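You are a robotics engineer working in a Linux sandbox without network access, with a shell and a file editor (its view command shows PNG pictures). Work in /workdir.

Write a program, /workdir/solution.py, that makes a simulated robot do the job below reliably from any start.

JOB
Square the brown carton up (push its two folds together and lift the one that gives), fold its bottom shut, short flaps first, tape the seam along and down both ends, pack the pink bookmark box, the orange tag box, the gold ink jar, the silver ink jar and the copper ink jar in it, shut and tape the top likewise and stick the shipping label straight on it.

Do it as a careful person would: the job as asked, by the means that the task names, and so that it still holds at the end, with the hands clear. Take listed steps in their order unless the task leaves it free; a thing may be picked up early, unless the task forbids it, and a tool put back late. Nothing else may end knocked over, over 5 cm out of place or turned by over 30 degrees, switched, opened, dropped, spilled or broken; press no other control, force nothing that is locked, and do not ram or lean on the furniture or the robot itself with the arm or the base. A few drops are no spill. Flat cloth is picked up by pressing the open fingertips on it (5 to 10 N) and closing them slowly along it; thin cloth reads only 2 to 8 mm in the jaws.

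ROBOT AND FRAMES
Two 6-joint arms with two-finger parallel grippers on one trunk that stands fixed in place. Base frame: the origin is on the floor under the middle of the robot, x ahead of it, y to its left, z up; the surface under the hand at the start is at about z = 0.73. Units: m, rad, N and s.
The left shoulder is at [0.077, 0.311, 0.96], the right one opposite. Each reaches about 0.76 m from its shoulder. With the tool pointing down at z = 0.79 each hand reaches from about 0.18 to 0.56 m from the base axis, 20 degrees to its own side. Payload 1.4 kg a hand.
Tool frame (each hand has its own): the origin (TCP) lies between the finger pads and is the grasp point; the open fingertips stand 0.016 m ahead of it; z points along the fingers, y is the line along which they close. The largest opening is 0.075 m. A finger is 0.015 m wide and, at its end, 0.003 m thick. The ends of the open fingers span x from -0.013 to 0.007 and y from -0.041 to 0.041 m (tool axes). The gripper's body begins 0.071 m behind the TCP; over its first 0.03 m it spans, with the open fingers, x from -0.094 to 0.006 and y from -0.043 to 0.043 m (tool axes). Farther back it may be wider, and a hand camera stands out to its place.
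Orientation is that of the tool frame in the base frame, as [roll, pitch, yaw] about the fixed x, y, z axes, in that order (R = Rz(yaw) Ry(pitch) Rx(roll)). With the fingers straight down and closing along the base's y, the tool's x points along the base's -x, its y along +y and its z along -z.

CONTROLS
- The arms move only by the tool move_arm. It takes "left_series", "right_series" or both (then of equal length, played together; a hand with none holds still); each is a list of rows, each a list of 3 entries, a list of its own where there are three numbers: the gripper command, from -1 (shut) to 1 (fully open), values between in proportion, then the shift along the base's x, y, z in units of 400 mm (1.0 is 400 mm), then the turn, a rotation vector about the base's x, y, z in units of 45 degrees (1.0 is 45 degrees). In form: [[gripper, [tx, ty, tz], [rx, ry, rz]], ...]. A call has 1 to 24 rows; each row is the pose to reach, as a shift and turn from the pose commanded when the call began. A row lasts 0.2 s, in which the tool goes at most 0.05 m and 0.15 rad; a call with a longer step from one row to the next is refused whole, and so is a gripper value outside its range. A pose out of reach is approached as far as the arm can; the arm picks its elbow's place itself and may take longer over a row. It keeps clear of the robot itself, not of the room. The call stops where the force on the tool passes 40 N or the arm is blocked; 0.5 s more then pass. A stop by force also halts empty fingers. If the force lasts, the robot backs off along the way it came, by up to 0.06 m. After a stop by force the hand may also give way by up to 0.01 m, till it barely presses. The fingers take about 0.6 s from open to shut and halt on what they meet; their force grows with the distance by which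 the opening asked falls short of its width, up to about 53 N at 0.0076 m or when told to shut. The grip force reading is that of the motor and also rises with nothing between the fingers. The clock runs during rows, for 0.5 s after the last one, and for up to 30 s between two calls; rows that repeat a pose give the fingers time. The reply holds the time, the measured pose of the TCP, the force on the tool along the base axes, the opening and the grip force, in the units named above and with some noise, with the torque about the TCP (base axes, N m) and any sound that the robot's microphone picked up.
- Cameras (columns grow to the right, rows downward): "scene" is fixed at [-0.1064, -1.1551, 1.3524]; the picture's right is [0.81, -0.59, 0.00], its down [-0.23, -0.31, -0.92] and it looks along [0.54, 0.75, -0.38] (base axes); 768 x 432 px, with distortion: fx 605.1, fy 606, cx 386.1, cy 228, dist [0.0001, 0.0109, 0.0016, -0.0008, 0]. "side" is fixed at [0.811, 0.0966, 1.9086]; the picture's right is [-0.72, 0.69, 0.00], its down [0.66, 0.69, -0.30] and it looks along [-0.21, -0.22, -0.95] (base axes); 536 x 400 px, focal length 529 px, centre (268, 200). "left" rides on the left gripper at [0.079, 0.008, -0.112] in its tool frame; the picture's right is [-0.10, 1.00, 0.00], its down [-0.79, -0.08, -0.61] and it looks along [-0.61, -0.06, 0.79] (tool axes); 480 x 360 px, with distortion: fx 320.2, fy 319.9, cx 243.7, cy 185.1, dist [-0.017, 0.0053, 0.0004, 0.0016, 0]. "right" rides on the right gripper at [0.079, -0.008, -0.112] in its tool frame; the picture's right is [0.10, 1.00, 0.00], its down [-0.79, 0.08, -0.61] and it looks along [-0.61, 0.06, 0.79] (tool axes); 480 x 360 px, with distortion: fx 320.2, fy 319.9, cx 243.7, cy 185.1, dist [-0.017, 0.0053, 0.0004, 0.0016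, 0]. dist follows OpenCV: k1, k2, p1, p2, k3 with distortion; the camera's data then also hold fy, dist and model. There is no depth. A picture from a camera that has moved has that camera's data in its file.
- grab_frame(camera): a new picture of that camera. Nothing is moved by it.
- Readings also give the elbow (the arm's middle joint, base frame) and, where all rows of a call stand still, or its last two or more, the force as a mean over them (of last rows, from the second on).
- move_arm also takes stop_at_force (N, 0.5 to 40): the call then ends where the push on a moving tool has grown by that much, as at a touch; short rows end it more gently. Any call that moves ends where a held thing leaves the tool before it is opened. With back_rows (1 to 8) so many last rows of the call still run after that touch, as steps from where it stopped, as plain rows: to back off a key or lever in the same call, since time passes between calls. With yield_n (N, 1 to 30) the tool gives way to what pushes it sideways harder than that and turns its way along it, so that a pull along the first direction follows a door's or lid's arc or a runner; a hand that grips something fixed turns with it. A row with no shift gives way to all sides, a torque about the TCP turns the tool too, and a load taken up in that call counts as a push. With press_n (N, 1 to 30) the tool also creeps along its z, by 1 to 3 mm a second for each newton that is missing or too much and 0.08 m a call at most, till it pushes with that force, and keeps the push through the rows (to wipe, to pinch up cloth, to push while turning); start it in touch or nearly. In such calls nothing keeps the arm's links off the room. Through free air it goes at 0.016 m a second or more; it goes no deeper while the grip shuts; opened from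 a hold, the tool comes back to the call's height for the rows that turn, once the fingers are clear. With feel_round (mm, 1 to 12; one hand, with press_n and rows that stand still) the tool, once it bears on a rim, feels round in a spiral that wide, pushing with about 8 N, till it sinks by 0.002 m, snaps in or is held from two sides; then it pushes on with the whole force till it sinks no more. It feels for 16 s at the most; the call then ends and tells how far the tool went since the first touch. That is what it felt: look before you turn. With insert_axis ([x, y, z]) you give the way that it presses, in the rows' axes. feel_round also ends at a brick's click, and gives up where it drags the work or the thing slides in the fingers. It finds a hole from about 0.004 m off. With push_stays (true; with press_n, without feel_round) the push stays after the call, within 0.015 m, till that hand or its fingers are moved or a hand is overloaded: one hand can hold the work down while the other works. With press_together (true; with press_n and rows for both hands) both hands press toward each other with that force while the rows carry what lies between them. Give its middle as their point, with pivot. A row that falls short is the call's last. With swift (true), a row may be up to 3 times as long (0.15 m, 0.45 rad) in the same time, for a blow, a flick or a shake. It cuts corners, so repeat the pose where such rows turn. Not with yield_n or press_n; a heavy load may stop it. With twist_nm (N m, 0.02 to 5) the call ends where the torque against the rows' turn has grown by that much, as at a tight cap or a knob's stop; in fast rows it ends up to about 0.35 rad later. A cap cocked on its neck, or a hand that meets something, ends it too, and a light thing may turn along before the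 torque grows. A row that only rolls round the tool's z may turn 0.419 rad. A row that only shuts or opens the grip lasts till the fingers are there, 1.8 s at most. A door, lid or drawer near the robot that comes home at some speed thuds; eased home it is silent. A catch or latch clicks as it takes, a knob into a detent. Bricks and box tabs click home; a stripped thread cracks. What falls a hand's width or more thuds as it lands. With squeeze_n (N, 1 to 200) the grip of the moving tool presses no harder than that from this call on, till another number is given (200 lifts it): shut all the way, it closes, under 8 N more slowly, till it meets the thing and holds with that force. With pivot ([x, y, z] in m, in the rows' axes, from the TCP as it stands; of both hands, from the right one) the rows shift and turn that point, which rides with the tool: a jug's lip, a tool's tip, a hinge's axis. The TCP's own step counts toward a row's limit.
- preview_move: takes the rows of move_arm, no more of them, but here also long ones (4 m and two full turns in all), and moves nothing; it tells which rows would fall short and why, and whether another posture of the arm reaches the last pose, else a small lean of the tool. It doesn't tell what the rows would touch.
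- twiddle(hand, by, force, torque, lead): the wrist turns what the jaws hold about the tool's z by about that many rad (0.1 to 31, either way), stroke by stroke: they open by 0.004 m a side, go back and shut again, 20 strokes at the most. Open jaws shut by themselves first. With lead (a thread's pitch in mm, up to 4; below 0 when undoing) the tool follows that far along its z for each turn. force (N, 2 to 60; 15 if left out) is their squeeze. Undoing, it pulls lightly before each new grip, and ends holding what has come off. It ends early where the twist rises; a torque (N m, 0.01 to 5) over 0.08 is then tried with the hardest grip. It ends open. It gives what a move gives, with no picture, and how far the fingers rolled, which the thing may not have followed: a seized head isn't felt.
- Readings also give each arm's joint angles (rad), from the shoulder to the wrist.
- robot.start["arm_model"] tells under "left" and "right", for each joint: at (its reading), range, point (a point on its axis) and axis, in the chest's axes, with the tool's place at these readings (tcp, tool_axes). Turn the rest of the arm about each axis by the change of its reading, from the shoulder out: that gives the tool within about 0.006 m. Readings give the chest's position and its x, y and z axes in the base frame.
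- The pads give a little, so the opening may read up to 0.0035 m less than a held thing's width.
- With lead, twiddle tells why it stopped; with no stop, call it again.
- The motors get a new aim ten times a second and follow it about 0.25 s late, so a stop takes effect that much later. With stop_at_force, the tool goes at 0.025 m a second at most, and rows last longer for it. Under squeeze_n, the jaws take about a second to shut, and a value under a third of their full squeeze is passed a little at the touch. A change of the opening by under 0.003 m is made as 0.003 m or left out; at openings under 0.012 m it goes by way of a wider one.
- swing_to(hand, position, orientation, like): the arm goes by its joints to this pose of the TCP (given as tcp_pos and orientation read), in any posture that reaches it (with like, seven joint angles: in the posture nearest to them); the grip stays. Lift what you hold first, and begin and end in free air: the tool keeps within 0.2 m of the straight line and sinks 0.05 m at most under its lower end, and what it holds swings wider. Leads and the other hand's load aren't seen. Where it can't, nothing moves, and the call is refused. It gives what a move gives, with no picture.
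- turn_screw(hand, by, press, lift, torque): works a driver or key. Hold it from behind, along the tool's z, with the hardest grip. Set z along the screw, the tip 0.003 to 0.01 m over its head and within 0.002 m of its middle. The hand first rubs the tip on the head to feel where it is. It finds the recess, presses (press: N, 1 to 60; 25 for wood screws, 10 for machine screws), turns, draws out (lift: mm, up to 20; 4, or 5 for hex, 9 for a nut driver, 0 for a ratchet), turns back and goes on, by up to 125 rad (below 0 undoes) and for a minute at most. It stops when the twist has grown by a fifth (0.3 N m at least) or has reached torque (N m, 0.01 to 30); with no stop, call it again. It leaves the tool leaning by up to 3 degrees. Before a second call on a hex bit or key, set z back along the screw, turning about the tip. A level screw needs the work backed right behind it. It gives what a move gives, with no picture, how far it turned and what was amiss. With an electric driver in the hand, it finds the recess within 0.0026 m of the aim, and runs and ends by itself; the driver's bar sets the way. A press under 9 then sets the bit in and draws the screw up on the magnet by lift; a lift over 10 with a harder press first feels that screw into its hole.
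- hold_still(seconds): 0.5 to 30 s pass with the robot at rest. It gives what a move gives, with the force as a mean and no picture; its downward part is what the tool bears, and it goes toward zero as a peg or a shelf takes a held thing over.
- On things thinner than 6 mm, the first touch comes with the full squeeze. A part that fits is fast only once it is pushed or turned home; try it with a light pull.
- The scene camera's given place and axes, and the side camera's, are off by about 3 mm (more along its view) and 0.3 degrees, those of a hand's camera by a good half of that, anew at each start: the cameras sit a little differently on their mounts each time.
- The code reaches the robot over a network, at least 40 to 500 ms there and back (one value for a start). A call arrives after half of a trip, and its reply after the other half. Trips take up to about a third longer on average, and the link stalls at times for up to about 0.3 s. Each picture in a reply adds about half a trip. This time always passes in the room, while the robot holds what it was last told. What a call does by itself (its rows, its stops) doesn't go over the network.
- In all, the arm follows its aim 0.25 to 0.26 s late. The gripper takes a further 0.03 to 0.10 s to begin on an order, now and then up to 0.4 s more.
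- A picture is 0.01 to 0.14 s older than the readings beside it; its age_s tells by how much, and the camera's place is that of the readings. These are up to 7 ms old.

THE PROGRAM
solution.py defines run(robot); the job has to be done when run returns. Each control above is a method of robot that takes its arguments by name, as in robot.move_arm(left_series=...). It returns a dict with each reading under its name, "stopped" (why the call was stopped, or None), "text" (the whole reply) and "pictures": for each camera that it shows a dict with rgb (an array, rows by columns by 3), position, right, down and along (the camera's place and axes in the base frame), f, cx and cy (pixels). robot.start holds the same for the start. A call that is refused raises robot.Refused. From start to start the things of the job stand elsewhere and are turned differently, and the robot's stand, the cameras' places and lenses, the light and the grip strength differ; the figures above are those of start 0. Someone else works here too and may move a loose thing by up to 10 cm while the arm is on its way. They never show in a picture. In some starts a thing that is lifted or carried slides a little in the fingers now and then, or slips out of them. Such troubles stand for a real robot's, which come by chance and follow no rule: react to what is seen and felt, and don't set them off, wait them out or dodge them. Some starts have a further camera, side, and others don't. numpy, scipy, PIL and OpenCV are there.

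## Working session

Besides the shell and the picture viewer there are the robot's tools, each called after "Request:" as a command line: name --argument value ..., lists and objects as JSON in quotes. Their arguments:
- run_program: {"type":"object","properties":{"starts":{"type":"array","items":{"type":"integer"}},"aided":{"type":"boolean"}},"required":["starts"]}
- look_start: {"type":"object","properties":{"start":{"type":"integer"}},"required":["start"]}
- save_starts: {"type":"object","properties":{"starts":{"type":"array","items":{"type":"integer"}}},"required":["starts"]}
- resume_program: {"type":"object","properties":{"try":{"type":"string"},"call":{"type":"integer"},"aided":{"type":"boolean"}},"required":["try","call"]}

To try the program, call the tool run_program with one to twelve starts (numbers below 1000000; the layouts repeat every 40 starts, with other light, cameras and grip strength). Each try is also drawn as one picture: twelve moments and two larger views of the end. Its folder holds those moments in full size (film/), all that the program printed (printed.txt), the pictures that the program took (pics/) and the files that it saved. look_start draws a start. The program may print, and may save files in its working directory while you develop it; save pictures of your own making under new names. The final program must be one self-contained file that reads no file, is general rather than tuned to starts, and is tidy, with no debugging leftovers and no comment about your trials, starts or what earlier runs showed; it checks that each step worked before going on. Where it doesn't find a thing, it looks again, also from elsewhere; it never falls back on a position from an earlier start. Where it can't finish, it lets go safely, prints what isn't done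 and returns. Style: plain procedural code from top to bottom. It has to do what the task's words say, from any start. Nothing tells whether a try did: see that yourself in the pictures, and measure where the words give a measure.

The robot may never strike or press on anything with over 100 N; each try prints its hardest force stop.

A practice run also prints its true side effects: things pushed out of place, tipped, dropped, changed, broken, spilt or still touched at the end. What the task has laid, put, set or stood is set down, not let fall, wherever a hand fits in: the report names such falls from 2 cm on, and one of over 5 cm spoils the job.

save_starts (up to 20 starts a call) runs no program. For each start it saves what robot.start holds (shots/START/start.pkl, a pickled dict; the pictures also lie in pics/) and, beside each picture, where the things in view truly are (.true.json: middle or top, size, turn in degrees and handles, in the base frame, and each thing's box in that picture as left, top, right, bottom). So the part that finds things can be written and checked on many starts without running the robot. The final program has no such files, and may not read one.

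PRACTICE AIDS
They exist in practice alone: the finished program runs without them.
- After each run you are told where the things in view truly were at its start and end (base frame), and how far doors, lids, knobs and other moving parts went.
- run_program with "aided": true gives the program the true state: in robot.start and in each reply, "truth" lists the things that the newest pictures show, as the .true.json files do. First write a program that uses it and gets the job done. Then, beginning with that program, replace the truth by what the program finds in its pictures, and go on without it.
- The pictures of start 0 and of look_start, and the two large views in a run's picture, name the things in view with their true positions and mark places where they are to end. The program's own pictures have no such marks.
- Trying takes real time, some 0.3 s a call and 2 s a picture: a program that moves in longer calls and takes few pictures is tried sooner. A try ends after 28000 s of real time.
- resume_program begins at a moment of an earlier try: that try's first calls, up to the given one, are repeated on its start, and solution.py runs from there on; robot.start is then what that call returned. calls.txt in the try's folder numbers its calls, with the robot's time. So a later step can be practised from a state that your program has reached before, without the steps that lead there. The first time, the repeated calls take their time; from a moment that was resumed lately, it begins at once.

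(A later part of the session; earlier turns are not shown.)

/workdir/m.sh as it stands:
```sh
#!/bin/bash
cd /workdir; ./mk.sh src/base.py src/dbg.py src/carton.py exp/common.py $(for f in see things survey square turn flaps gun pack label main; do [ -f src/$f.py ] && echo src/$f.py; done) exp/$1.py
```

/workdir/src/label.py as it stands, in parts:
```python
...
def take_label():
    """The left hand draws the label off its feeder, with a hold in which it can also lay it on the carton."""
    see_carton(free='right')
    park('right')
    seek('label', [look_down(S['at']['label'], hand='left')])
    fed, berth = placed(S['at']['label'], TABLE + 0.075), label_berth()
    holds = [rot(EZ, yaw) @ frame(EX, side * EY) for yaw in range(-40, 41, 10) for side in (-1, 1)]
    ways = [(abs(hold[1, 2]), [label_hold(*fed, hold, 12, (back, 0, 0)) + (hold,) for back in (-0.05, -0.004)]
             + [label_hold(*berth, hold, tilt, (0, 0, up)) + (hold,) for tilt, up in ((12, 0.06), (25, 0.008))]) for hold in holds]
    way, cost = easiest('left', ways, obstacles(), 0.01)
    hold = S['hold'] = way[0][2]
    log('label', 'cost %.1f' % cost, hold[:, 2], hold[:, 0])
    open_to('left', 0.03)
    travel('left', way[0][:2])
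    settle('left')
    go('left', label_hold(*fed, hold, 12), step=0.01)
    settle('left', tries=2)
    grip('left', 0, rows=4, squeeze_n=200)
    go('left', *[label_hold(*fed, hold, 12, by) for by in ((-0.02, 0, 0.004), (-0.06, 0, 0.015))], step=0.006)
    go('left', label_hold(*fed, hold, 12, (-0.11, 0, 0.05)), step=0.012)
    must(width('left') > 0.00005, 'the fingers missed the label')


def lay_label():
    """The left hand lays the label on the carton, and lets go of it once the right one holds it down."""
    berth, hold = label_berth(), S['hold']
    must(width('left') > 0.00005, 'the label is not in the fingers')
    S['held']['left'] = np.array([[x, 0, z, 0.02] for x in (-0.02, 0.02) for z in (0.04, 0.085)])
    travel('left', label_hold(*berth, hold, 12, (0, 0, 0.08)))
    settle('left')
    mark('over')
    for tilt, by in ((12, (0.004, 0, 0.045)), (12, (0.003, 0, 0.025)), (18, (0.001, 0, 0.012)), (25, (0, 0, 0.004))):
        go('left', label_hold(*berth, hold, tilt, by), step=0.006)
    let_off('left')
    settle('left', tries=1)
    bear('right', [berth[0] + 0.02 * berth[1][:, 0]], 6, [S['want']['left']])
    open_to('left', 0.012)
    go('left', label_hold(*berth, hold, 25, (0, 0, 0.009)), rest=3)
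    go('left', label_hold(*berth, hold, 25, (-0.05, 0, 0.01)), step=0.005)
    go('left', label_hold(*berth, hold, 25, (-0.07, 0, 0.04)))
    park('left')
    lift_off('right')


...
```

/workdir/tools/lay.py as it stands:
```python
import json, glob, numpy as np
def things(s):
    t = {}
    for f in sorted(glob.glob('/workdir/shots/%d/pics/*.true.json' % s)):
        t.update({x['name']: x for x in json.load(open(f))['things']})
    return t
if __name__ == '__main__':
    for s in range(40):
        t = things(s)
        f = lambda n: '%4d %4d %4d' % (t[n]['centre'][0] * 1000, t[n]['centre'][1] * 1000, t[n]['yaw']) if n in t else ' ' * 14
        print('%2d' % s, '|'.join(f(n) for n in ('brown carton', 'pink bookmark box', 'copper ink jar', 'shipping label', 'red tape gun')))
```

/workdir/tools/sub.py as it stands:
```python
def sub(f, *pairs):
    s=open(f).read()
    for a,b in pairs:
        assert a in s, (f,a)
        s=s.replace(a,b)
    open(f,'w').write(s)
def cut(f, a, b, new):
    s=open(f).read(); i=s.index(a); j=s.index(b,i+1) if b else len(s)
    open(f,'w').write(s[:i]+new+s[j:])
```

```bash
cd /workdir && cat src/pack.py; cat tools/dry.py
```

```text
# ---------------------------------------------------------------- packing

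SIZES = {'pink': vec(0.16, 0.056, 0.024), 'orange': vec(0.11, 0.055, 0.032),
         'gold': vec(0.039, 0.039, 0.04), 'silver': vec(0.039, 0.039, 0.04), 'copper': vec(0.039, 0.039, 0.04)}
JARS = ('gold', 'silver', 'copper')
# Where each thing goes: along the seam, across it and above the floor. The near end stays free for its flap to be creased.
BERTHS = {'pink': vec(0.02, 0.039, 0), 'orange': vec(0.05, -0.026, 0),
          'gold': vec(0.078, 0.033, 0.024), 'silver': vec(0.034, 0.033, 0.024), 'copper': vec(0.066, -0.026, 0.032)}
FLOOR = TABLE + 2 * CARD


def item_holds(name, leans, rolls=(0,), offsets=(0,)):
    """Tool poses on a thing, in its own frame; the hand leans toward its camera, which is on the thing's -x side."""
    depth = SIZES[name][2] / 2 - (0.016 if name == 'pink' else 0.019)
    holds = [tip_at(vec(offset, 0, depth + 0.02 * abs(np.sin(np.radians(roll)))), rot(EX, roll) @ rot(EY, -lean) @ frame(-EZ, -EX))
             for lean in leans for roll in rolls for offset in offsets]
    return np.array([h[0] for h in holds]), np.array([h[1] for h in holds])


def spins(name):
    """The turns about the upright that leave a thing as it is."""
    return np.array([rot(EZ, a) for a in range(0, 360, 15 if name in JARS else 180)])


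def lift_costs(hand, name, place, axes, holds):
    """For each hold and each spin, the tool's pose on a thing that stands at a place, and what speaks against it."""
    A = axes @ spins(name)
    p, R = place + np.einsum('sij,hj->hsi', A, holds[0]), A[None] @ holds[1][:, None]
    flat, opening = (p.reshape(-1, 3), R.reshape(-1, 3, 3)), min(SIZES[name][1] + 0.022, 0.075)
    cost = sum(pose_costs(hand, flat[0] + rise * EZ, flat[1], obstacles(name)[1:], None, opening) for rise in (0.003, 0.06))
    cost = cost + 300 * np.maximum(TABLE + 0.035 - (flat[0] + flat[1] @ vec(0.079, 0, -0.115))[:, 2], 0)
    return p, R, cost.reshape(p.shape[:2])


def shaft(c):
    """The open carton's walls and flaps as thick blocks, with the axes along and across its seam."""
    along = seam(c, 1)[1]
    A, high = np.stack([along, cross(EZ, along), EZ], 1), (TALL + FLAP) / 2
    middle = c['middle'] * vec(1, 1, 0) + (TABLE + high) * EZ
    return A, [box(middle + side * (half + 0.1) * A[:, i], A, np.r_[np.roll([0.1, 0.3], i), high]) for i, half in enumerate((LONG / 2, WIDE / 2)) for side in (-1, 1)]


def berth_ways(name, holds):
    """For each hold, the easiest way out of the carton from the thing's berth: its cost and the tool's poses."""
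    c = S['carton']
    A, walls = shaft(c)
    size, best = SIZES[name], [(np.inf, None)] * len(holds[0])
    foot = c['middle'] * vec(1, 1, 0) + FLOOR * EZ + A @ BERTHS[name]
    shape, packed = hand_shape('right', size[1] + 0.004)[16:], [S['things'][n][0] for n in SIZES if n != name and n in S['things']]
    rises = np.linspace(0, FLOOR + TALL + FLAP + 0.008 - foot[2], 12)
    for roll, yaw in [(roll * np.sign(BERTHS[name][1]), yaw) for roll in (5, 10, 15, 20, 25) for yaw in ((-8, 0, 8) if name in JARS else (0,))]:
        B = A @ rot(EX, roll) @ rot(EZ, yaw)
        middle = foot + (np.abs(B[2]) @ size / 2) * EZ - np.sin(np.radians(roll)) * size[2] / 2 * A[:, 1]
        for slant, lean in ((0, 0), (0.3, 0), (0, 12)):
            turn = np.array([rot(cross(foot - shoulder('right'), EZ), np.interp(rise, [0.075, 0.18], [0, lean])) @ B for rise in rises])
            R = turn[:, None] @ holds[1]
            p = middle + holds[0] @ turn.swapaxes(1, 2) + rises[:, None, None] * (EZ * (1 - slant) + slant * R[0, :, :, 2] / R[0, :, 2:, 2])
            q = joints('right', p, R)
            middles, radii, _ = arm_balls('right', q, shape)
            clear = (np.minimum(gaps(middles, walls + obstacles('carton', *SIZES)), gaps(middles, packed + walls[:1]) + 0.012) - radii).min((0, 2))
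            cost = (np.maximum(0.016 - clear, 0) / 0.004) ** 2 + (np.maximum(0.2 - slack(q).min(0), 0) / 0.1) ** 2 + (roll / 25) ** 2 + lean / 50
            cost[slack(q).min(0) < 0.04] = np.inf
            best = [min(old, (cost[i], list(zip(p[:, i], R[:, i]))), key=lambda b: b[0]) for i, old in enumerate(best)]
    return best


def packing_holds(name):
    return item_holds(name, range(-6, 49, 3)) if name in JARS else item_holds(name, range(0, 41, 4), offsets=(-0.015, 0, 0.015))


def surface(place, axes, size):
    """The height of what a thing would stand on there, or None if it is not all on the table or all in the tray."""
    feet = place + np.array([[x, y, 0] for x in (-0.5, 0, 0.5) for y in (-0.5, 0.5)]) * size @ axes.T
    middle, tray, half = S['things']['tray'][0]
    inside = (half[:2] - np.abs((feet - middle) @ tray)[:, :2]).min(1)
    if inside.min() > 0.016:
        return TABLE + 0.004
    if inside.max() < -0.01 and feet[:, 0].min() > S['edge'] + 0.008:
        return TABLE


def relay_plan(name, goodness):
    """Where the left hand had best put a thing for the right one: cost, and the left tool's poses at both places."""
    place, axes, half = S['things'][name][0]
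    holds = item_holds(name, range(0, 46, 9)) if name in JARS else item_holds(name, range(-30, 31, 10), (-14, -7, 0, 7, 14) if name == 'orange' else (-6, 0, 6))
    p, R, take = lift_costs('left', name, place, axes, holds)
    take += (4 * (holds[1][:, 2, 1] / 0.24) ** 2)[:, None]
    others, spots = [b for n, boxes in S['things'].items() if n not in (name, 'tray') for b in boxes], []
    for x in np.arange(0.27, 0.56, 0.02):
        for y in np.arange(-0.12, 0.16, 0.02):
            for yaw in (0,) if name in JARS else range(-30, 91, 15):
                A = rot(EZ, yaw)
                z = surface(vec(x, y, 0), A, 2 * half)
                if z and gaps(vec(x, y, z + half[2]) + np.linspace(-1, 1, 5)[:, None] * (half[0] - half[1]) * A[:, 0], others).min() > half[1] + 0.018:
                    reach = [np.linalg.norm((vec(x, y, 0) - shoulder(h))[:2]) for h in HANDS]
                    spots.append((max(reach[0] - 0.03, reach[1], 0.4) + 0.0003 * abs(yaw - 20), vec(x, y, z + half[2]), A))
    best, spots = (np.inf, None, None, None), sorted(spots, key=lambda s: s[0])
    for _, spot, A in spots[:60:5 if name in JARS else 2]:
        p2, R2, put = lift_costs('left', name, spot, A, holds)
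        i = (take.min(1) + put.min(1)).argmin()
        cost = take[i].min() + put[i].min() + (lift_costs('right', name, spot, A, packing_holds(name))[2].min(1) + goodness).min()
        if cost < best[0]:
            best = cost, (p[i, take[i].argmin()], R[i, take[i].argmin()]), (p2[i, put[i].argmin()], R2[i, put[i].argmin()]), vec(*spot[:2], bearing(A[:, 0]))
    return best


def pick(hand, name, at):
    """Takes a thing up with the tool at this pose."""
    open_to(hand, min(SIZES[name][1] + 0.022, 0.075))
    travel(hand, shifted(at, 0.05 * EZ))
    settle(hand, tries=2)
    off = recheck(name, hand)
    must(off, 'the %s was moved' % TITLES[name])
    at, (place, axes, half) = within(off, at), S['things'][name][0]
    go(hand, shifted(at, 0.022 * EZ), step=0.015, rest=0)
    go(hand, at, step=0.006)
    settle(hand, tries=1)
    must(abs(grip(hand, 0, rows=5, squeeze_n=25) - SIZES[name][1] + 0.001) < 0.005, 'the fingers missed the %s' % TITLES[name])
    del S['things'][name]
    line = place + np.linspace(-1, 1, 5)[:, None] * (half[0] - half[1]) * axes[:, 0]
    S['held'][hand] = np.c_[(line - at[0]) @ at[1], np.full(5, half[2])]
    S['load'][hand], S['taken'][hand] = vec(0, 0, 0.016, 0.8), (name, at)
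    must(go(hand, shifted(at, 0.06 * EZ), step=0.015), 'the %s slipped from the fingers' % TITLES[name])


def release(hand, name, at, opening):
    S['load'][hand] = np.zeros(4)
    go(hand, shifted(at, -0.002 * EZ), step=0.004)
    must(width(hand) > SIZES[name][1] - 0.01, 'the %s slipped from the fingers' % TITLES[name])
    grip(hand, SIZES[name][1] + opening)
    let_off(hand)


def pack(name):
    """Puts a thing into the carton with the right hand; where that cannot take it well, the left one brings it nearer first."""
    if name not in S['things']:
        seek(name, [picture(camera) for camera in S['fixed']])
    see_carton(free='right')
    holds = packing_holds(name)
    ways = berth_ways(name, holds)
    goodness = np.array([w[0] for w in ways])
    p, R, cost = lift_costs('right', name, *S['things'][name][0][:2], holds)
    if (cost.min(1) + goodness).min() > goodness.min() + 1.5:
        total, take, put, spot = relay_plan(name, goodness)
        log('relay', name, 'cost %.1f' % (total - goodness.min()), spot)
        if total < (cost.min(1) + goodness).min() + 2:
            park('right')
            pick('left', name, take)
            travel('left', shifted(put, 0.05 * EZ))
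            go('left', shifted(put, 0.012 * EZ), step=0.015)
            settle('left', tries=1)
            release('left', name, put, 0.02)
            go('left', shifted(put, 0.05 * EZ), step=0.02)
            note(name, spot)
            park('left')
            p, R, cost = lift_costs('right', name, *S['things'][name][0][:2], holds)
    i, j = np.unravel_index((cost + goodness[:, None]).argmin(), cost.shape)
    way = ways[i][1]
    log('pack', name, 'cost %.1f %.1f' % (cost[i, j], goodness[i]))
    must(cost[i, j] + goodness[i] < 60, 'the %s is out of reach' % TITLES[name])
    pick('right', name, (p[i, j], R[i, j]))
    travel('right', way[-1])
    settle('right', tries=2)
    go('right', *way[-2:5:-1], step=0.015)
    settle('right', tries=1)
    go('right', *way[5:0:-1], step=0.012)
    release('right', name, way[0], 0.009)
    go('right', *way[1:], step=0.012)
    A = shaft(S['carton'])[0]
    note(name, vec(*(S['carton']['middle'] + A @ BERTHS[name])[:2], bearing(A[:, 0])), FLOOR - TABLE + BERTHS[name][2])
    t = truth().get(NAMES[name])
    log('packed', name, t and ((1000 * (t['centre'] - S['carton']['middle']) @ A).round(0), t['centre'][2], t['tilt'], wrap(t['yaw'] - bearing(A[:, 0]), 180)))
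"""dry.py layouts...: plays solution.py with an ideal arm and ideal eyes to find errors and reach problems"""
import sys, os, pickle, copy, io, re, time, numpy as np, contextlib
from scipy.spatial.transform import Rotation as Ro
sys.path.insert(0, '/workdir/tools')
os.makedirs('/tmp/dry%d'%os.getpid(), exist_ok=True); os.chdir('/tmp/dry%d'%os.getpid())
from lay import things
LAY=pickle.load(open('/workdir/v/layouts.pkl','rb'))
class Robot:
    class Refused(Exception): pass
    def __init__(s, n):
        s.start = pickle.load(open('/workdir/shots/%d/start.pkl' % n, 'rb')); s.n = 0
        s.now = copy.deepcopy({k: v for k, v in s.start.items() if k != 'pictures'})
    def reply(s):
        s.n += 1
        return dict(s.now, stopped=None, text='', pictures={})
    def move_arm(s, **k):
        s.now=dict(s.now)
        for h in ('left', 'right'):
            rows = k.get(h + '_series')
            if not rows: continue
            assert 1 <= len(rows) <= 24
            p,R=G['forward'](h,G['S']['want'][h]); s.now[h+'_tcp_pos']=list(p); s.now[h+'_orientation']=list(Ro.from_matrix(R).as_euler('xyz'))
            s.now[h + '_gripper_width'] = max(s.w, (rows[-1][0] + 1) * .0375); n = len(rows)
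        s.now['t'] += .2 * n + .5
        return s.reply()
    def hold_still(s, seconds): return s.reply()
    def grab_frame(s, camera): return dict(s.reply(), pictures={camera: s.start['pictures']['scene']})
def one(n, show):
    global G
    G={}; exec(compile(open(os.environ.get('SOL','/workdir/solution.py')).read(),'solution.py','exec'),G); S=G['S']; r=Robot(n); r.w=.003; L=LAY[n]; lines=[]
    G['log']=lambda *a: lines.append(' '.join(map(str,a))); G['trace']=G['mark']=G['dump']=lambda *a: None
    def survey():
        for h in G['HANDS']: G['park'](h)
        G['note_carton'](G['flat_carton'](L['flat']))
        for k in ('tray','gun','label','pink','orange','gold','silver','copper'): G['note'](k,L[k])
        S['edge'],S['home']=L['edge'],L['gun']; S['own']=S['carton']
        G['fence']()
    G['STEPS'][0]=('survey',survey,())
    G['picture']=lambda name: None
    G['see_flat']=lambda views: S['carton']['opened']<5
    def see(loose=(),free=None):
        if not S['taken']: r.w=.003
        G['note_carton'](G['level'](S['carton'])); return 0
    G['see_carton']=see
    def recheck(name,hand): r.w=.0218 if name=='gun' else G['SIZES'][name][1]-.001; return np.zeros(3),np.eye(3)
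    G['recheck']=recheck; G['seek']=lambda name,views: G['note'](name,S['at'][name]); G['fit_thing']=lambda name,x,views,rise=0:(x,2)
    lo=G['let_off']
    def let_off(h): lo(h); r.w=.003
    G['let_off']=let_off
    rt=G['roller_to']
    def roller_to(place,lean,force,**kw):
        d=rt(place,lean,force,**kw); f=np.linalg.norm(force)
        if min(abs(f-2.5),abs(f-4))<.01:
            S['creep']=S.get('creep',0)+1
            if S['creep']%6==0: return d+.008*force/f
        return d
    G['roller_to']=roller_to; G['TRIES']=1
    for k,v in PATCH.items(): exec(v,G)
    out=io.StringIO(); t0=time.time()
    with contextlib.redirect_stdout(out): G['run'](r)
    costs=[]
    for l in lines:
        m=re.match(r'(.*?) ?cost ([-0-9. inf]*[0-9f])',l)
        if m: costs.append((m.group(1).split(' ')[0][:2]+''.join(m.group(1).split(' ')[1:2])[:2],max(float(x) for x in m.group(2).split())))
        m=re.match(r'travel (.)\w+ (-[0-9.]+)',l)
        if m and float(m.group(2))<-.004: costs.append(('TR'+m.group(1),-1000*float(m.group(2))))
    print('%2d'%n,'%dc %ds %.0fs'%(r.n,r.now['t'],time.time()-t0),' '.join('%s:%.0f'%c for c in costs if c[1]>LIM),out.getvalue().split('Not done')[0].replace('The carton is packed, taped and labelled.','').replace('\n',' '),flush=True)
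    if show: open('/tmp/drylog.txt','w').write('\n'.join(lines))
LIM=float(os.environ.get('LIM',4)); PATCH={'a':os.environ['PATCH']} if 'PATCH' in os.environ else {}
if __name__=='__main__':
    ns=[int(a) for a in sys.argv[1:]]
    for n in ns: one(n,len(ns)==1)
```

```bash
cd /workdir && sed -i "s/hold = S\['hold'\] = way\[0\]\[2\]/hold = S['bite'] = way[0][2]/; s/berth, hold = label_berth(), S\['hold'\]/berth, hold = label_berth(), S['bite']/" src/label.py && python3 - <<'E'
exec(open('tools/sub.py').read())
sub('tools/dry.py',("    G['see_carton']=see\n","    G['see_carton']=see; G['tape_shows']=lambda *a: True; G['find_label']=G['label_berth']\n"))
E
./m.sh full; python3 -c "
import pickle; L=pickle.load(open('v/layouts.pkl','rb')); print(sorted(L))"
A=$(python3 -c "
import pickle; L=sorted(pickle.load(open('v/layouts.pkl','rb'))); print(*L[0::2])"); B=$(python3 -c "
import pickle; L=sorted(pickle.load(open('v/layouts.pkl','rb'))); print(*L[1::2])")
export OMP_NUM_THREADS=1; (LIM=8 python3 tools/dry.py $A > /tmp/a.txt 2>&1 &  LIM=8 python3 tools/dry.py $B > /tmp/b.txt 2>&1; wait); cat /tmp/a.txt /tmp/b.txt | sort -n | cut -c1-260
```

```text
[0, 1, 2, 3, 4, 5, 6, 7, 8, 9, 10, 11, 12, 13, 14, 15, 16, 17, 18, 19, 20, 21, 22, 23, 24, 25, 26, 27, 28, 29, 30, 31, 32, 33, 34, 35, 36, 37, 38, 39]
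 0 459c 892s 17s clri:8 repi:136  
 1 471c 906s 18s clri:8 repi:20  
 2 479c 932s 18s clri:8  
 3 464c 901s 20s tu3:8 tu5:8  
 4 448c 865s 19s tu3:8 repi:12 tu5:8  
 5 468c 908s 17s clri:8  
 6 460c 885s 18s tu3:8 tu5:8  
 7 448c 868s 18s tu3:8 repi:12 tu5:8  
 8 478c 925s 18s   
 9 480c 937s 18s clri:8  
10 472c 919s 20s tu3:8 tu5:8  
11 450c 872s 19s tu3:9 TRl:9 clri:8 tu5:9  
12 494c 965s 18s tu1:42 clri:8  
13 461c 895s 20s tu3:8 tu5:8  
14 493c 967s 21s clri:8  
15 447c 867s 19s tu3:8 tu5:8  
16 493c 954s 18s tu1:42 clri:8  
17 439c 850s 17s tu3:10 clri:10 tu5:10  
18 460c 891s 18s tu3:9 clri:8 tu5:9  
19 481c 939s 19s clri:8  
20 483c 942s 23s sq20:inf tu3:8 tu5:8  
21 467c 906s 18s repi:95  
22 481c 932s 22s tu3:8 tu5:8  
23 438c 854s 18s tu3:9 TRl:9 clri:8 tu5:9  
24 471c 914s 17s tu1:42 clri:8 repi:196 papi:16  
25 482c 937s 18s clri:8  
26 8c 11s 0s sq20:inf While squaring the carton up: a pose is out of the left arm's reach. 
27 470c 908s 17s clri:8  
28 449c 869s 18s tu3:10 clri:10 tu5:10  
29 450c 873s 16s tu3:11 clri:9 tu5:11  
30 479c 933s 19s clri:8  
31 217c 391s 8s tu1:42 clri:8 repi:196 papi:61 While packing the pink bookmark box: the pink bookmark box is out of reach. 
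32 447c 866s 17s tu3:9 clri:8 tu5:9  
33 9c 15s 0s sq20:inf While squaring the carton up: a pose is out of the right arm's reach. 
34 450c 870s 19s tu3:10 clri:10 tu5:10  
35 455c 876s 16s clri:8 repi:105  
36 470c 909s 17s tu1:42 clri:8 repi:196 papi:16  
37 459c 886s 17s clri:8 repi:209  
38 470c 910s 16s tu1:42 clri:8 repi:196 papi:16  
39 458c 884s 18s clri:8 repi:13  
```

```bash
cd /workdir && python3 - <<'E'
import pickle,numpy as np
np.set_printoptions(precision=3,suppress=True,linewidth=200)
L=pickle.load(open('v/layouts.pkl','rb'))
for n in sorted(L):
    l=L[n]; f=lambda k:'%4.0f %4.0f %4.0f'%(1000*l[k][0],1000*l[k][1],l[k][2])
    print('%2d edge %.2f flat %s | tray %s | pink %s | gun %s | label %s'%(n,l['edge'],f('flat'),f('tray'),f('pink'),f('gun'),f('label')))
E
```

```text
 0 edge 0.29 flat  502 -227   89 | tray  471  102   -4 | pink  391  108  -94 | gun  529 -583   18 | label  650   35    5
 1 edge 0.30 flat  517 -264  118 | tray  473  107    4 | pink  393  101  -86 | gun  544 -576    3 | label  688   34   14
 2 edge 0.30 flat  502 -169  106 | tray  472  153    1 | pink  392  152  -89 | gun  533 -518   16 | label  691   84   -5
 3 edge 0.19 flat  400 -250   85 | tray  373  114   -1 | pink  293  115  -91 | gun  426 -571   12 | label  568   48   -5
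 4 edge 0.24 flat  410 -230   90 | tray  415  105    0 | pink  335  105  -90 | gun  516 -540    9 | label  627   40    0
 5 edge 0.29 flat  434 -223   99 | tray  470  111   -2 | pink  390  114  -92 | gun  569 -526   -1 | label  677   40    0
 6 edge 0.24 flat  428 -256  121 | tray  409   65    1 | pink  329   63  -89 | gun  524 -597   -1 | label  602  -19    7
 7 edge 0.24 flat  449 -224   78 | tray  415  105    0 | pink  335  105  -90 | gun  518 -541   10 | label  627   40    0
 8 edge 0.29 flat  466 -164  116 | tray  465  155    0 | pink  385  155  -90 | gun  559 -517   14 | label  677   90    0
 9 edge 0.29 flat  494 -220   92 | tray  473  136    2 | pink  393  133  -88 | gun  579 -541   -9 | label  649   86    0
10 edge 0.24 flat  417 -244   96 | tray  423  114   -1 | pink  343  115  -91 | gun  511 -567    0 | label  640   39   -2
11 edge 0.19 flat  340 -318  102 | tray  369   44   -3 | pink  289   49  -93 | gun  464 -607    9 | label  566   -1  -14
12 edge 0.34 flat  515 -135  103 | tray  513  182    4 | pink  433  177  -86 | gun  603 -424   -2 | label  707  145  -15
13 edge 0.24 flat  378 -260   84 | tray  411   65    0 | pink  331   64  -90 | gun  521 -608   22 | label  622   -8  -16
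14 edge 0.29 flat  470 -149   90 | tray  466  197    2 | pink  387  193  -88 | gun  566 -417    9 | label  665  121   24
15 edge 0.19 flat  324 -224   76 | tray  363   89    2 | pink  283   87  -88 | gun  472 -557    0 | label  596   38   -1
16 edge 0.34 flat  496 -183  103 | tray  517  150    2 | pink  437  147  -88 | gun  616 -484   22 | label  744   92    3
17 edge 0.19 flat  338 -320   81 | tray  358    6    0 | pink  278    7  -90 | gun  458 -609   24 | label  586  -64   -2
18 edge 0.24 flat  385 -274   76 | tray  418   47   -2 | pink  338   50  -92 | gun  512 -578   -1 | label  653   -8   -3
19 edge 0.29 flat  460 -180   90 | tray  465  155    0 | pink  385  155  -90 | gun  569 -486    9 | label  677   90    0
20 edge 0.24 flat  382 -158   78 | tray  421  163   -1 | pink  341  164  -91 | gun  515 -470    8 | label  600   93  -10
21 edge 0.29 flat  478 -263   89 | tray  474   94    7 | pink  395   85  -83 | gun  573 -559    4 | label  669   48   -7
22 edge 0.24 flat  454 -208  101 | tray  424  157   -4 | pink  345  162  -94 | gun  519 -486   11 | label  617   84    0
23 edge 0.19 flat  371 -258   89 | tray  358   47   -1 | pink  278   48  -91 | gun  438 -620   17 | label  557  -15    7
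24 edge 0.35 flat  510 -231   97 | tray  515  105    0 | pink  435  105  -90 | gun  580 -574    8 | label  747   30   21
25 edge 0.29 flat  432 -213   80 | tray  464  150   -8 | pink  385  162  -98 | gun  561 -471   23 | label  674   84    6
26 edge 0.24 flat  492  -86 -175 | tray  420  202   -2 | pink  340  206  -92 | gun  509 -464   -0 | label  637  125   20
27 edge 0.29 flat  407 -209   90 | tray  460  107    1 | pink  380  106  -89 | gun  563 -546    5 | label  678   43    0
28 edge 0.19 flat  386 -323   94 | tray  366    7    0 | pink  286    7  -90 | gun  477 -670   -3 | label  560  -53   -8
29 edge 0.24 flat  359 -340   87 | tray  417  -10    3 | pink  337  -15  -87 | gun  481 -673    7 | label  652  -69   13
30 edge 0.29 flat  534 -165  108 | tray  473  149    0 | pink  393  149  -90 | gun  525 -529    0 | label  663  102  -15
31 edge 0.39 flat  528 -249   97 | tray  565  105    0 | pink  485  105  -90 | gun  659 -558   -3 | label  753   50  -19
32 edge 0.19 flat  378 -279   74 | tray  372   55    5 | pink  292   47  -85 | gun  425 -627   16 | label  602  -18   -2
33 edge 0.24 flat  364 -118   80 | tray  410  194    0 | pink  330  194  -90 | gun  515 -462   -3 | label  655  155  -25
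34 edge 0.19 flat  446 -326  129 | tray  365    5    0 | pink  285    5  -90 | gun  460 -680    5 | label  580  -73    7
35 edge 0.29 flat  426 -229   98 | tray  472   87    5 | pink  392   80  -85 | gun  560 -560   18 | label  672   33   18
36 edge 0.34 flat  510 -230   90 | tray  515  105    0 | pink  435  105  -90 | gun  616 -540   10 | label  727   40    0
37 edge 0.29 flat  460 -230   90 | tray  465  105    0 | pink  385  105  -90 | gun  567 -539    9 | label  677   40    0
38 edge 0.34 flat  510 -230   90 | tray  515  105    0 | pink  435  105  -90 | gun  616 -542    9 | label  727   40    0
39 edge 0.29 flat  460 -230   90 | tray  465  105    0 | pink  385  105  -90 | gun  572 -543    9 | label  677   40    0
```

Request:
run_program --starts '[43,48,52,57]' --aided true

```text
start 43: the program ran to its end; ended at 524 s after 289 calls; force stops 0; side effects: none; picture: runs/080_start43/film.png
truly, at the start (base frame, m): brown carton middle [0.407, -0.175, 0.732], turned -95.0 degrees; pink bookmark box middle [0.293, 0.115, 0.746], turned -91.0 degrees; brown carton inside top [0.363, -0.171, 0.808], turned -95.0 degrees; orange tag box middle [0.378, 0.114, 0.75], turned -91.0 degrees; gold ink jar middle [0.457, 0.177, 0.754], turned -91.0 degrees; silver ink jar middle [0.456, 0.113, 0.754], turned -91.0 degrees; copper ink jar middle [0.456, 0.049, 0.754], turned -91.0 degrees; shipping label middle [0.568, 0.048, 0.805], turned -95.0 degrees; brown carton left bottom flap middle [0.326, -0.132, 0.738], turned to 0.0 degrees (shut 90.0, open 0.0); brown carton front bottom flap middle [0.319, -0.167, 0.732], turned to 0.0 degrees (shut 90.0, open 0.0); brown carton left wall middle [0.41, -0.14, 0.738], turned to 2.0 degrees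 (shut 90.0, open 0.0); brown carton back bottom flap middle [0.304, -0.316, 0.741], turned to 0.0 degrees (shut 90.0, open 0.0); brown carton back wall middle [0.393, -0.324, 0.741], turned to 178.0 degrees (shut 90.0, open 0.0); brown carton right bottom flap middle [0.305, -0.351, 0.734], turned to -0.0 degrees (shut 90.0, open 0.0); brown carton left top flap middle [0.495, -0.148, 0.738], turned to 0.0 degrees (shut 90.0, open 0.0); brown carton front top flap middle [0.495, -0.183, 0.732], turned to 0.0 degrees (shut 90.0, open 0.0)
truly, at the end (base frame, m): brown carton middle [0.463, -0.117, 0.858], turned 58.0 degrees; pink bookmark box middle [0.293, 0.115, 0.746], turned -91.0 degrees; brown carton inside top [0.4, -0.078, 0.906], turned 58.0 degrees; orange tag box middle [0.378, 0.117, 0.75], turned -90.0 degrees; gold ink jar middle [0.457, 0.178, 0.754], turned -91.0 degrees; silver ink jar middle [0.456, 0.114, 0.754], turned -91.0 degrees; copper ink jar middle [0.457, 0.052, 0.754], turned -89.0 degrees; shipping label middle [0.568, 0.048, 0.805], turned -95.0 degrees; brown carton left wall middle [0.338, -0.171, 0.86], turned to 90.4 degrees (shut 90.0, open 0.0); red tape gun middle [0.432, -0.597, 0.759], turned 42.0 degrees; brown carton left bottom flap middle [0.36, -0.141, 0.91], turned to 86.6 degrees (shut 90.0, open 0.0); orange t-shirt middle [0.601, 0.353, 0.766], its own corners (two of the hem, then the upper outer ends) [[0.605, 0.274, 0.735], [0.597, 0.346, 0.735], [0.699, 0.402, 0.735], [0.524, 0.298, 0.735]], the middle of its top edge [0.624, 0.437, 0.739], 21% lying open; shirt basket middle [0.61, 0.35, 0.772], turned 0.0 degrees; brown carton front bottom flap middle [0.441, -0.105, 0.934], turned to 51.1 degrees (shut 90.0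, open 0.0); brown carton left top flap middle [0.335, -0.168, 0.775], turned to 0.0 degrees (shut 90.0, open 0.0); order tray middle [0.373, 0.114, 0.735], turned -91.0 degrees
truly, parts that move: brown carton left bottom flap turns from 90 (shut) to 0 (open) degrees: 0 at the start, -3.1 to 98.7 on the way, 86.6 at the end; brown carton front bottom flap turns from 90 (shut) to 0 (open) degrees: 0 at the start, -1.7 to 90.3 on the way, 51.1 at the end; brown carton left wall turns from 90 (shut) to 0 (open) degrees: 2 at the start, 2 to 135 on the way, 90.4 at the end; brown carton back bottom flap turns from 90 (shut) to 0 (open) degrees: 0 at the start, -1.8 to 78.4 on the way, 41.2 at the end; brown carton back wall turns from 90 (shut) to 0 (open) degrees: 178 at the start, 45 to 178 on the way, 89.6 at the end; brown carton right bottom flap turns from 90 (shut) to 0 (open) degrees: -0 at the start, -5.1 to 172 on the way, 91.5 at the end; brown carton left top flap turns from 90 (shut) to 0 (open) degrees: 0 at the start, 0 to 0 on the way, 0 at the end; brown carton front top flap turns from 90 (shut) to 0 (open) degrees: 0 at the start, 0 to 1.4 on the way, 0.2 at the end
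While shutting and taping the bottom: the tape gun has left the carton.
While shutting and taping the bottom: the carton is not as it should be.
Not done: shutting and taping the bottom; turning the carton over; packing the pink bookmark box; packing the orange tag box; packing the gold ink jar; packing the silver ink jar; packing the copper ink jar; shutting and taping the top; taking the label; laying the label on; rubbing the label on; putting the tape gun back.

start 48: the program ran to its end; ended at 258 s after 96 calls; force stops 0; side effects: none; picture: runs/080_start48/film.png
truly, at the start (base frame, m): brown carton middle [0.433, -0.096, 0.732], turned -64.0 degrees; pink bookmark box middle [0.385, 0.155, 0.746], turned -90.0 degrees; brown carton inside top [0.393, -0.116, 0.808], turned -64.0 degrees; orange tag box middle [0.47, 0.155, 0.75], turned -90.0 degrees; gold ink jar middle [0.548, 0.219, 0.754], turned -90.0 degrees; silver ink jar middle [0.548, 0.155, 0.754], turned -90.0 degrees; copper ink jar middle [0.548, 0.091, 0.754], turned -90.0 degrees; shipping label middle [0.677, 0.09, 0.805], turned -90.0 degrees; brown carton left bottom flap middle [0.341, -0.102, 0.738], turned to 0.0 degrees (shut 90.0, open 0.0); brown carton front bottom flap middle [0.353, -0.136, 0.732], turned to 0.0 degrees (shut 90.0, open 0.0); brown carton left wall middle [0.417, -0.065, 0.738], turned to 2.0 degrees (shut 90.0, open 0.0); order tray middle [0.465, 0.155, 0.735], turned -90.0 degrees; brown carton left top flap middle [0.493, -0.028, 0.738], turned to 0.0 degrees (shut 90.0, open 0.0); brown carton back bottom flap middle [0.419, -0.27, 0.741], turned to 0.0 degrees (shut 90.0, open 0.0); brown carton front top flap middle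 [0.512, -0.057, 0.732], turned to 0.0 degrees (shut 90.0, open 0.0); brown carton back wall middle [0.499, -0.231, 0.741], turned to 178.0 degrees (shut 90.0, open 0.0)
truly, at the end (base frame, m): pink bookmark box middle [0.385, 0.155, 0.746], turned -90.0 degrees; brown carton inside top [0.387, -0.115, 0.808], turned -66.0 degrees; orange tag box middle [0.47, 0.155, 0.75], turned -90.0 degrees; gold ink jar middle [0.548, 0.219, 0.754], turned -90.0 degrees; silver ink jar middle [0.548, 0.155, 0.754], turned -90.0 degrees; copper ink jar middle [0.548, 0.091, 0.754], turned -90.0 degrees; shipping label middle [0.677, 0.09, 0.805], turned -90.0 degrees; brown carton right bottom flap middle [0.427, -0.3, 0.734], turned to 0.1 degrees (shut 90.0, open 0.0); brown carton back bottom flap middle [0.409, -0.27, 0.741], turned to 0.2 degrees (shut 90.0, open 0.0); red tape gun middle [0.524, -0.529, 0.759], turned 15.0 degrees; order tray middle [0.465, 0.155, 0.735], turned -90.0 degrees; brown carton right wall middle [0.504, -0.265, 0.734], turned to 2.0 degrees (shut 90.0, open 0.0); brown carton back wall middle [0.489, -0.233, 0.741], turned to 178.0 degrees (shut 90.0, open 0.0); brown carton front bottom flap middle [0.347, -0.133, 0.732], turned to 0.0 degrees (shut 90.0, open 0.0); orange t-shirt middle [0.701, 0.403, 0.766], its own corners (two of the hem, then the upper outer ends) [[0.705, 0.324, 0.735], [0.697, 0.396, 0.735], [0.799, 0.453, 0.735], [0.624, 0.349, 0.735]], the middle of its top edge [0.723, 0.487, 0.739], 21% lying open; brown carton right top flap middle [0.581, -0.23, 0.734], turned to 0.1 degrees (shut 90.0, open 0.0)
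truly, parts that move: brown carton left bottom flap turns from 90 (shut) to 0 (open) degrees: 0 at the start, 0 to 0.1 on the way, 0.1 at the end; brown carton front bottom flap turns from 90 (shut) to 0 (open) degrees: 0 at the start, 0 to 0 on the way, 0 at the end; brown carton left wall turns from 90 (shut) to 0 (open) degrees: 2 at the start, 2 to 9.3 on the way, 2 at the end; brown carton left top flap turns from 90 (shut) to 0 (open) degrees: 0 at the start, 0 to 0.1 on the way, 0.1 at the end; brown carton back bottom flap turns from 90 (shut) to 0 (open) degrees: 0 at the start, 0 to 0.2 on the way, 0.2 at the end; brown carton front top flap turns from 90 (shut) to 0 (open) degrees: 0 at the start, 0 to 0 on the way, 0 at the end; brown carton back wall turns from 90 (shut) to 0 (open) degrees: 178 at the start, 170.7 to 178 on the way, 178 at the end; brown carton right bottom flap turns from 90 (shut) to 0 (open) degrees: -0 at the start, -0 to 0.2 on the way, 0.1 at the end
While squaring the carton up: the carton does not give.
While squaring the carton up: the carton does not give.
Not done: squaring the carton up; standing it on its top; shutting and taping the bottom; turning the carton over; packing the pink bookmark box; packing the orange tag box; packing the gold ink jar; packing the silver ink jar; packing the copper ink jar; shutting and taping the top; taking the label; laying the label on; rubbing the label on; putting the tape gun back.

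start 52: the program ran to its end; ended at 219 s after 95 calls; force stops 0; side effects: none; picture: runs/080_start52/film.png
truly, at the start (base frame, m): brown carton middle [0.498, -0.062, 0.732], turned -77.0 degrees; pink bookmark box middle [0.433, 0.177, 0.746], turned -86.0 degrees; brown carton inside top [0.454, -0.072, 0.808], turned -77.0 degrees; orange tag box middle [0.518, 0.182, 0.75], turned -86.0 degrees; gold ink jar middle [0.592, 0.251, 0.754], turned -86.0 degrees; silver ink jar middle [0.596, 0.188, 0.754], turned -86.0 degrees; copper ink jar middle [0.6, 0.124, 0.754], turned -86.0 degrees; shipping label middle [0.707, 0.145, 0.805], turned -105.0 degrees; brown carton left bottom flap middle [0.407, -0.047, 0.738], turned to 0.0 degrees (shut 90.0, open 0.0); brown carton front bottom flap middle [0.411, -0.082, 0.732], turned to 0.0 degrees (shut 90.0, open 0.0); brown carton back bottom flap middle [0.445, -0.228, 0.741], turned to 0.0 degrees (shut 90.0, open 0.0); brown carton left wall middle [0.49, -0.028, 0.738], turned to 2.0 degrees (shut 90.0, open 0.0); brown carton right bottom flap middle [0.457, -0.262, 0.734], turned to -0.0 degrees (shut 90.0, open 0.0); brown carton back wall middle [0.532, -0.208, 0.741], turned to 178.0 degrees (shut 90.0, open 0.0); brown carton left top flap middle [0.573, -0.009, 0.738], turned to 0.0 degrees (shut 90.0, open 0.0); brown carton right wall middle [0.54, -0.243, 0.734], turned to 2.0 degrees (shut 90.0, open 0.0)
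truly, at the end (base frame, m): pink bookmark box middle [0.433, 0.177, 0.746], turned -86.0 degrees; brown carton inside top [0.444, -0.063, 0.808], turned -82.0 degrees; orange tag box middle [0.518, 0.182, 0.75], turned -86.0 degrees; gold ink jar middle [0.592, 0.251, 0.754], turned -86.0 degrees; silver ink jar middle [0.596, 0.188, 0.754], turned -86.0 degrees; copper ink jar middle [0.6, 0.124, 0.754], turned -86.0 degrees; shipping label middle [0.707, 0.145, 0.805], turned -105.0 degrees; brown carton right bottom flap middle [0.43, -0.252, 0.735], turned to 0.3 degrees (shut 90.0, open 0.0); brown carton back bottom flap middle [0.422, -0.218, 0.741], turned to 0.0 degrees (shut 90.0, open 0.0); red tape gun middle [0.566, -0.424, 0.759], turned -1.0 degrees; order tray middle [0.513, 0.182, 0.735], turned -86.0 degrees; brown carton right wall middle [0.515, -0.24, 0.734], turned to 2.0 degrees (shut 90.0, open 0.0); brown carton back wall middle [0.509, -0.205, 0.741], turned to 178.0 degrees (shut 90.0, open 0.0); brown carton back top flap middle [0.597, -0.192, 0.741], turned to 0.1 degrees (shut 90.0, open 0.0); brown carton front bottom flap middle [0.4, -0.07, 0.732], turned to 0.1 degrees (shut 90.0, open 0.0)
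truly, parts that move: brown carton left bottom flap turns from 90 (shut) to 0 (open) degrees: 0 at the start, 0 to 0 on the way, 0 at the end; brown carton front bottom flap turns from 90 (shut) to 0 (open) degrees: 0 at the start, 0 to 0.1 on the way, 0.1 at the end; brown carton back bottom flap turns from 90 (shut) to 0 (open) degrees: 0 at the start, 0 to 0.1 on the way, 0 at the end; brown carton left wall turns from 90 (shut) to 0 (open) degrees: 2 at the start, 2 to 10.3 on the way, 2 at the end; brown carton right bottom flap turns from 90 (shut) to 0 (open) degrees: -0 at the start, -0 to 0.4 on the way, 0.3 at the end; brown carton back wall turns from 90 (shut) to 0 (open) degrees: 178 at the start, 169.7 to 178 on the way, 178 at the end; brown carton left top flap turns from 90 (shut) to 0 (open) degrees: 0 at the start, -0.1 to 0 on the way, -0.1 at the end; brown carton right wall turns from 90 (shut) to 0 (open) degrees: 2 at the start, 2 to 10.3 on the way, 2 at the end
While squaring the carton up: the carton does not give.
While squaring the carton up: the carton does not give.
Not done: squaring the carton up; standing it on its top; shutting and taping the bottom; turning the carton over; packing the pink bookmark box; packing the orange tag box; packing the gold ink jar; packing the silver ink jar; packing the copper ink jar; shutting and taping the top; taking the label; laying the label on; rubbing the label on; putting the tape gun back.

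start 57: the program ran to its end; ended at 633 s after 325 calls; force stops 0; side effects: none; picture: runs/080_start57/film.png
truly, at the start (base frame, m): pink bookmark box middle [0.278, 0.007, 0.746], turned -90.0 degrees; brown carton inside top [0.307, -0.238, 0.808], turned -99.0 degrees; orange tag box middle [0.363, 0.006, 0.75], turned -90.0 degrees; gold ink jar middle [0.441, 0.07, 0.754], turned -90.0 degrees; silver ink jar middle [0.441, 0.006, 0.754], turned -90.0 degrees; copper ink jar middle [0.441, -0.058, 0.754], turned -90.0 degrees; shipping label middle [0.586, -0.064, 0.805], turned -92.0 degrees; brown carton left bottom flap middle [0.272, -0.197, 0.738], turned to 0.0 degrees (shut 90.0, open 0.0); brown carton left wall middle [0.356, -0.211, 0.738], turned to 2.0 degrees (shut 90.0, open 0.0); brown carton front bottom flap middle [0.263, -0.231, 0.732], turned to 0.0 degrees (shut 90.0, open 0.0); brown carton left top flap middle [0.44, -0.225, 0.738], turned to 0.0 degrees (shut 90.0, open 0.0); brown carton back bottom flap middle [0.239, -0.379, 0.741], turned to 0.0 degrees (shut 90.0, open 0.0); brown carton back wall middle [0.326, -0.394, 0.741], turned to 178.0 degrees (shut 90.0, open 0.0); brown carton front top flap middle [0.438, -0.26, 0.732], turned to 0.0 degrees (shut 90.0, open 0.0); brown carton right bottom flap middle [0.237, -0.415, 0.734], turned to -0.0 degrees (shut 90.0, open 0.0); brown carton right wall middle [0.321, -0.428, 0.734], turned to 2.0 degrees (shut 90.0, open 0.0)
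truly, at the end (base frame, m): brown carton middle [0.524, -0.152, 0.856], turned 158.0 degrees; pink bookmark box middle [0.274, 0.012, 0.746], turned -92.0 degrees; brown carton inside top [0.496, -0.223, 0.901], turned 158.0 degrees; orange tag box middle [0.355, 0.028, 0.75], turned -92.0 degrees; gold ink jar middle [0.441, 0.07, 0.754], turned -90.0 degrees; silver ink jar middle [0.441, 0.006, 0.754], turned -90.0 degrees; copper ink jar middle [0.441, -0.058, 0.754], turned -90.0 degrees; shipping label middle [0.586, -0.064, 0.805], turned -92.0 degrees; brown carton back wall middle [0.463, -0.293, 0.856], turned to 91.5 degrees (shut 90.0, open 0.0); brown carton back bottom flap middle [0.478, -0.258, 0.907], turned to 90.0 degrees (shut 90.0, open 0.0); brown carton right bottom flap middle [0.425, -0.196, 0.902], turned to 92.2 degrees (shut 90.0, open 0.0); brown carton right wall middle [0.39, -0.181, 0.856], turned to 88.5 degrees (shut 90.0, open 0.0); brown carton back top flap middle [0.463, -0.293, 0.768], turned to -0.1 degrees (shut 90.0, open 0.0); red tape gun middle [0.425, -0.597, 0.759], turned 44.0 degrees; brown carton left bottom flap middle [0.562, -0.249, 0.903], turned to 89.9 degrees (shut 90.0, open 0.0); brown carton front bottom flap middle [0.51, -0.187, 0.907], turned to 90.3 degrees (shut 90.0, open 0.0)
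truly, parts that move: brown carton left bottom flap turns from 90 (shut) to 0 (open) degrees: 0 at the start, -4.8 to 99 on the way, 89.9 at the end; brown carton left wall turns from 90 (shut) to 0 (open) degrees: 2 at the start, 2 to 135 on the way, 88.5 at the end; brown carton front bottom flap turns from 90 (shut) to 0 (open) degrees: 0 at the start, 0 to 90.4 on the way, 90.3 at the end; brown carton left top flap turns from 90 (shut) to 0 (open) degrees: 0 at the start, 0 to 0 on the way, -0 at the end; brown carton back bottom flap turns from 90 (shut) to 0 (open) degrees: 0 at the start, -1.8 to 90.3 on the way, 90 at the end; brown carton back wall turns from 90 (shut) to 0 (open) degrees: 178 at the start, 45 to 178 on the way, 91.5 at the end; brown carton front top flap turns from 90 (shut) to 0 (open) degrees: 0 at the start, 0 to 4 on the way, 1.4 at the end; brown carton right bottom flap turns from 90 (shut) to 0 (open) degrees: -0 at the start, -4.1 to 172 on the way, 92.2 at the end
While shutting and taping the bottom: the tape gun has left the carton.
While shutting and taping the bottom: a pose is out of the left arm's reach.
Not done: shutting and taping the bottom; turning the carton over; packing the pink bookmark box; packing the orange tag box; packing the gold ink jar; packing the silver ink jar; packing the copper ink jar; shutting and taping the top; taking the label; laying the label on; rubbing the label on; putting the tape gun back.
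```

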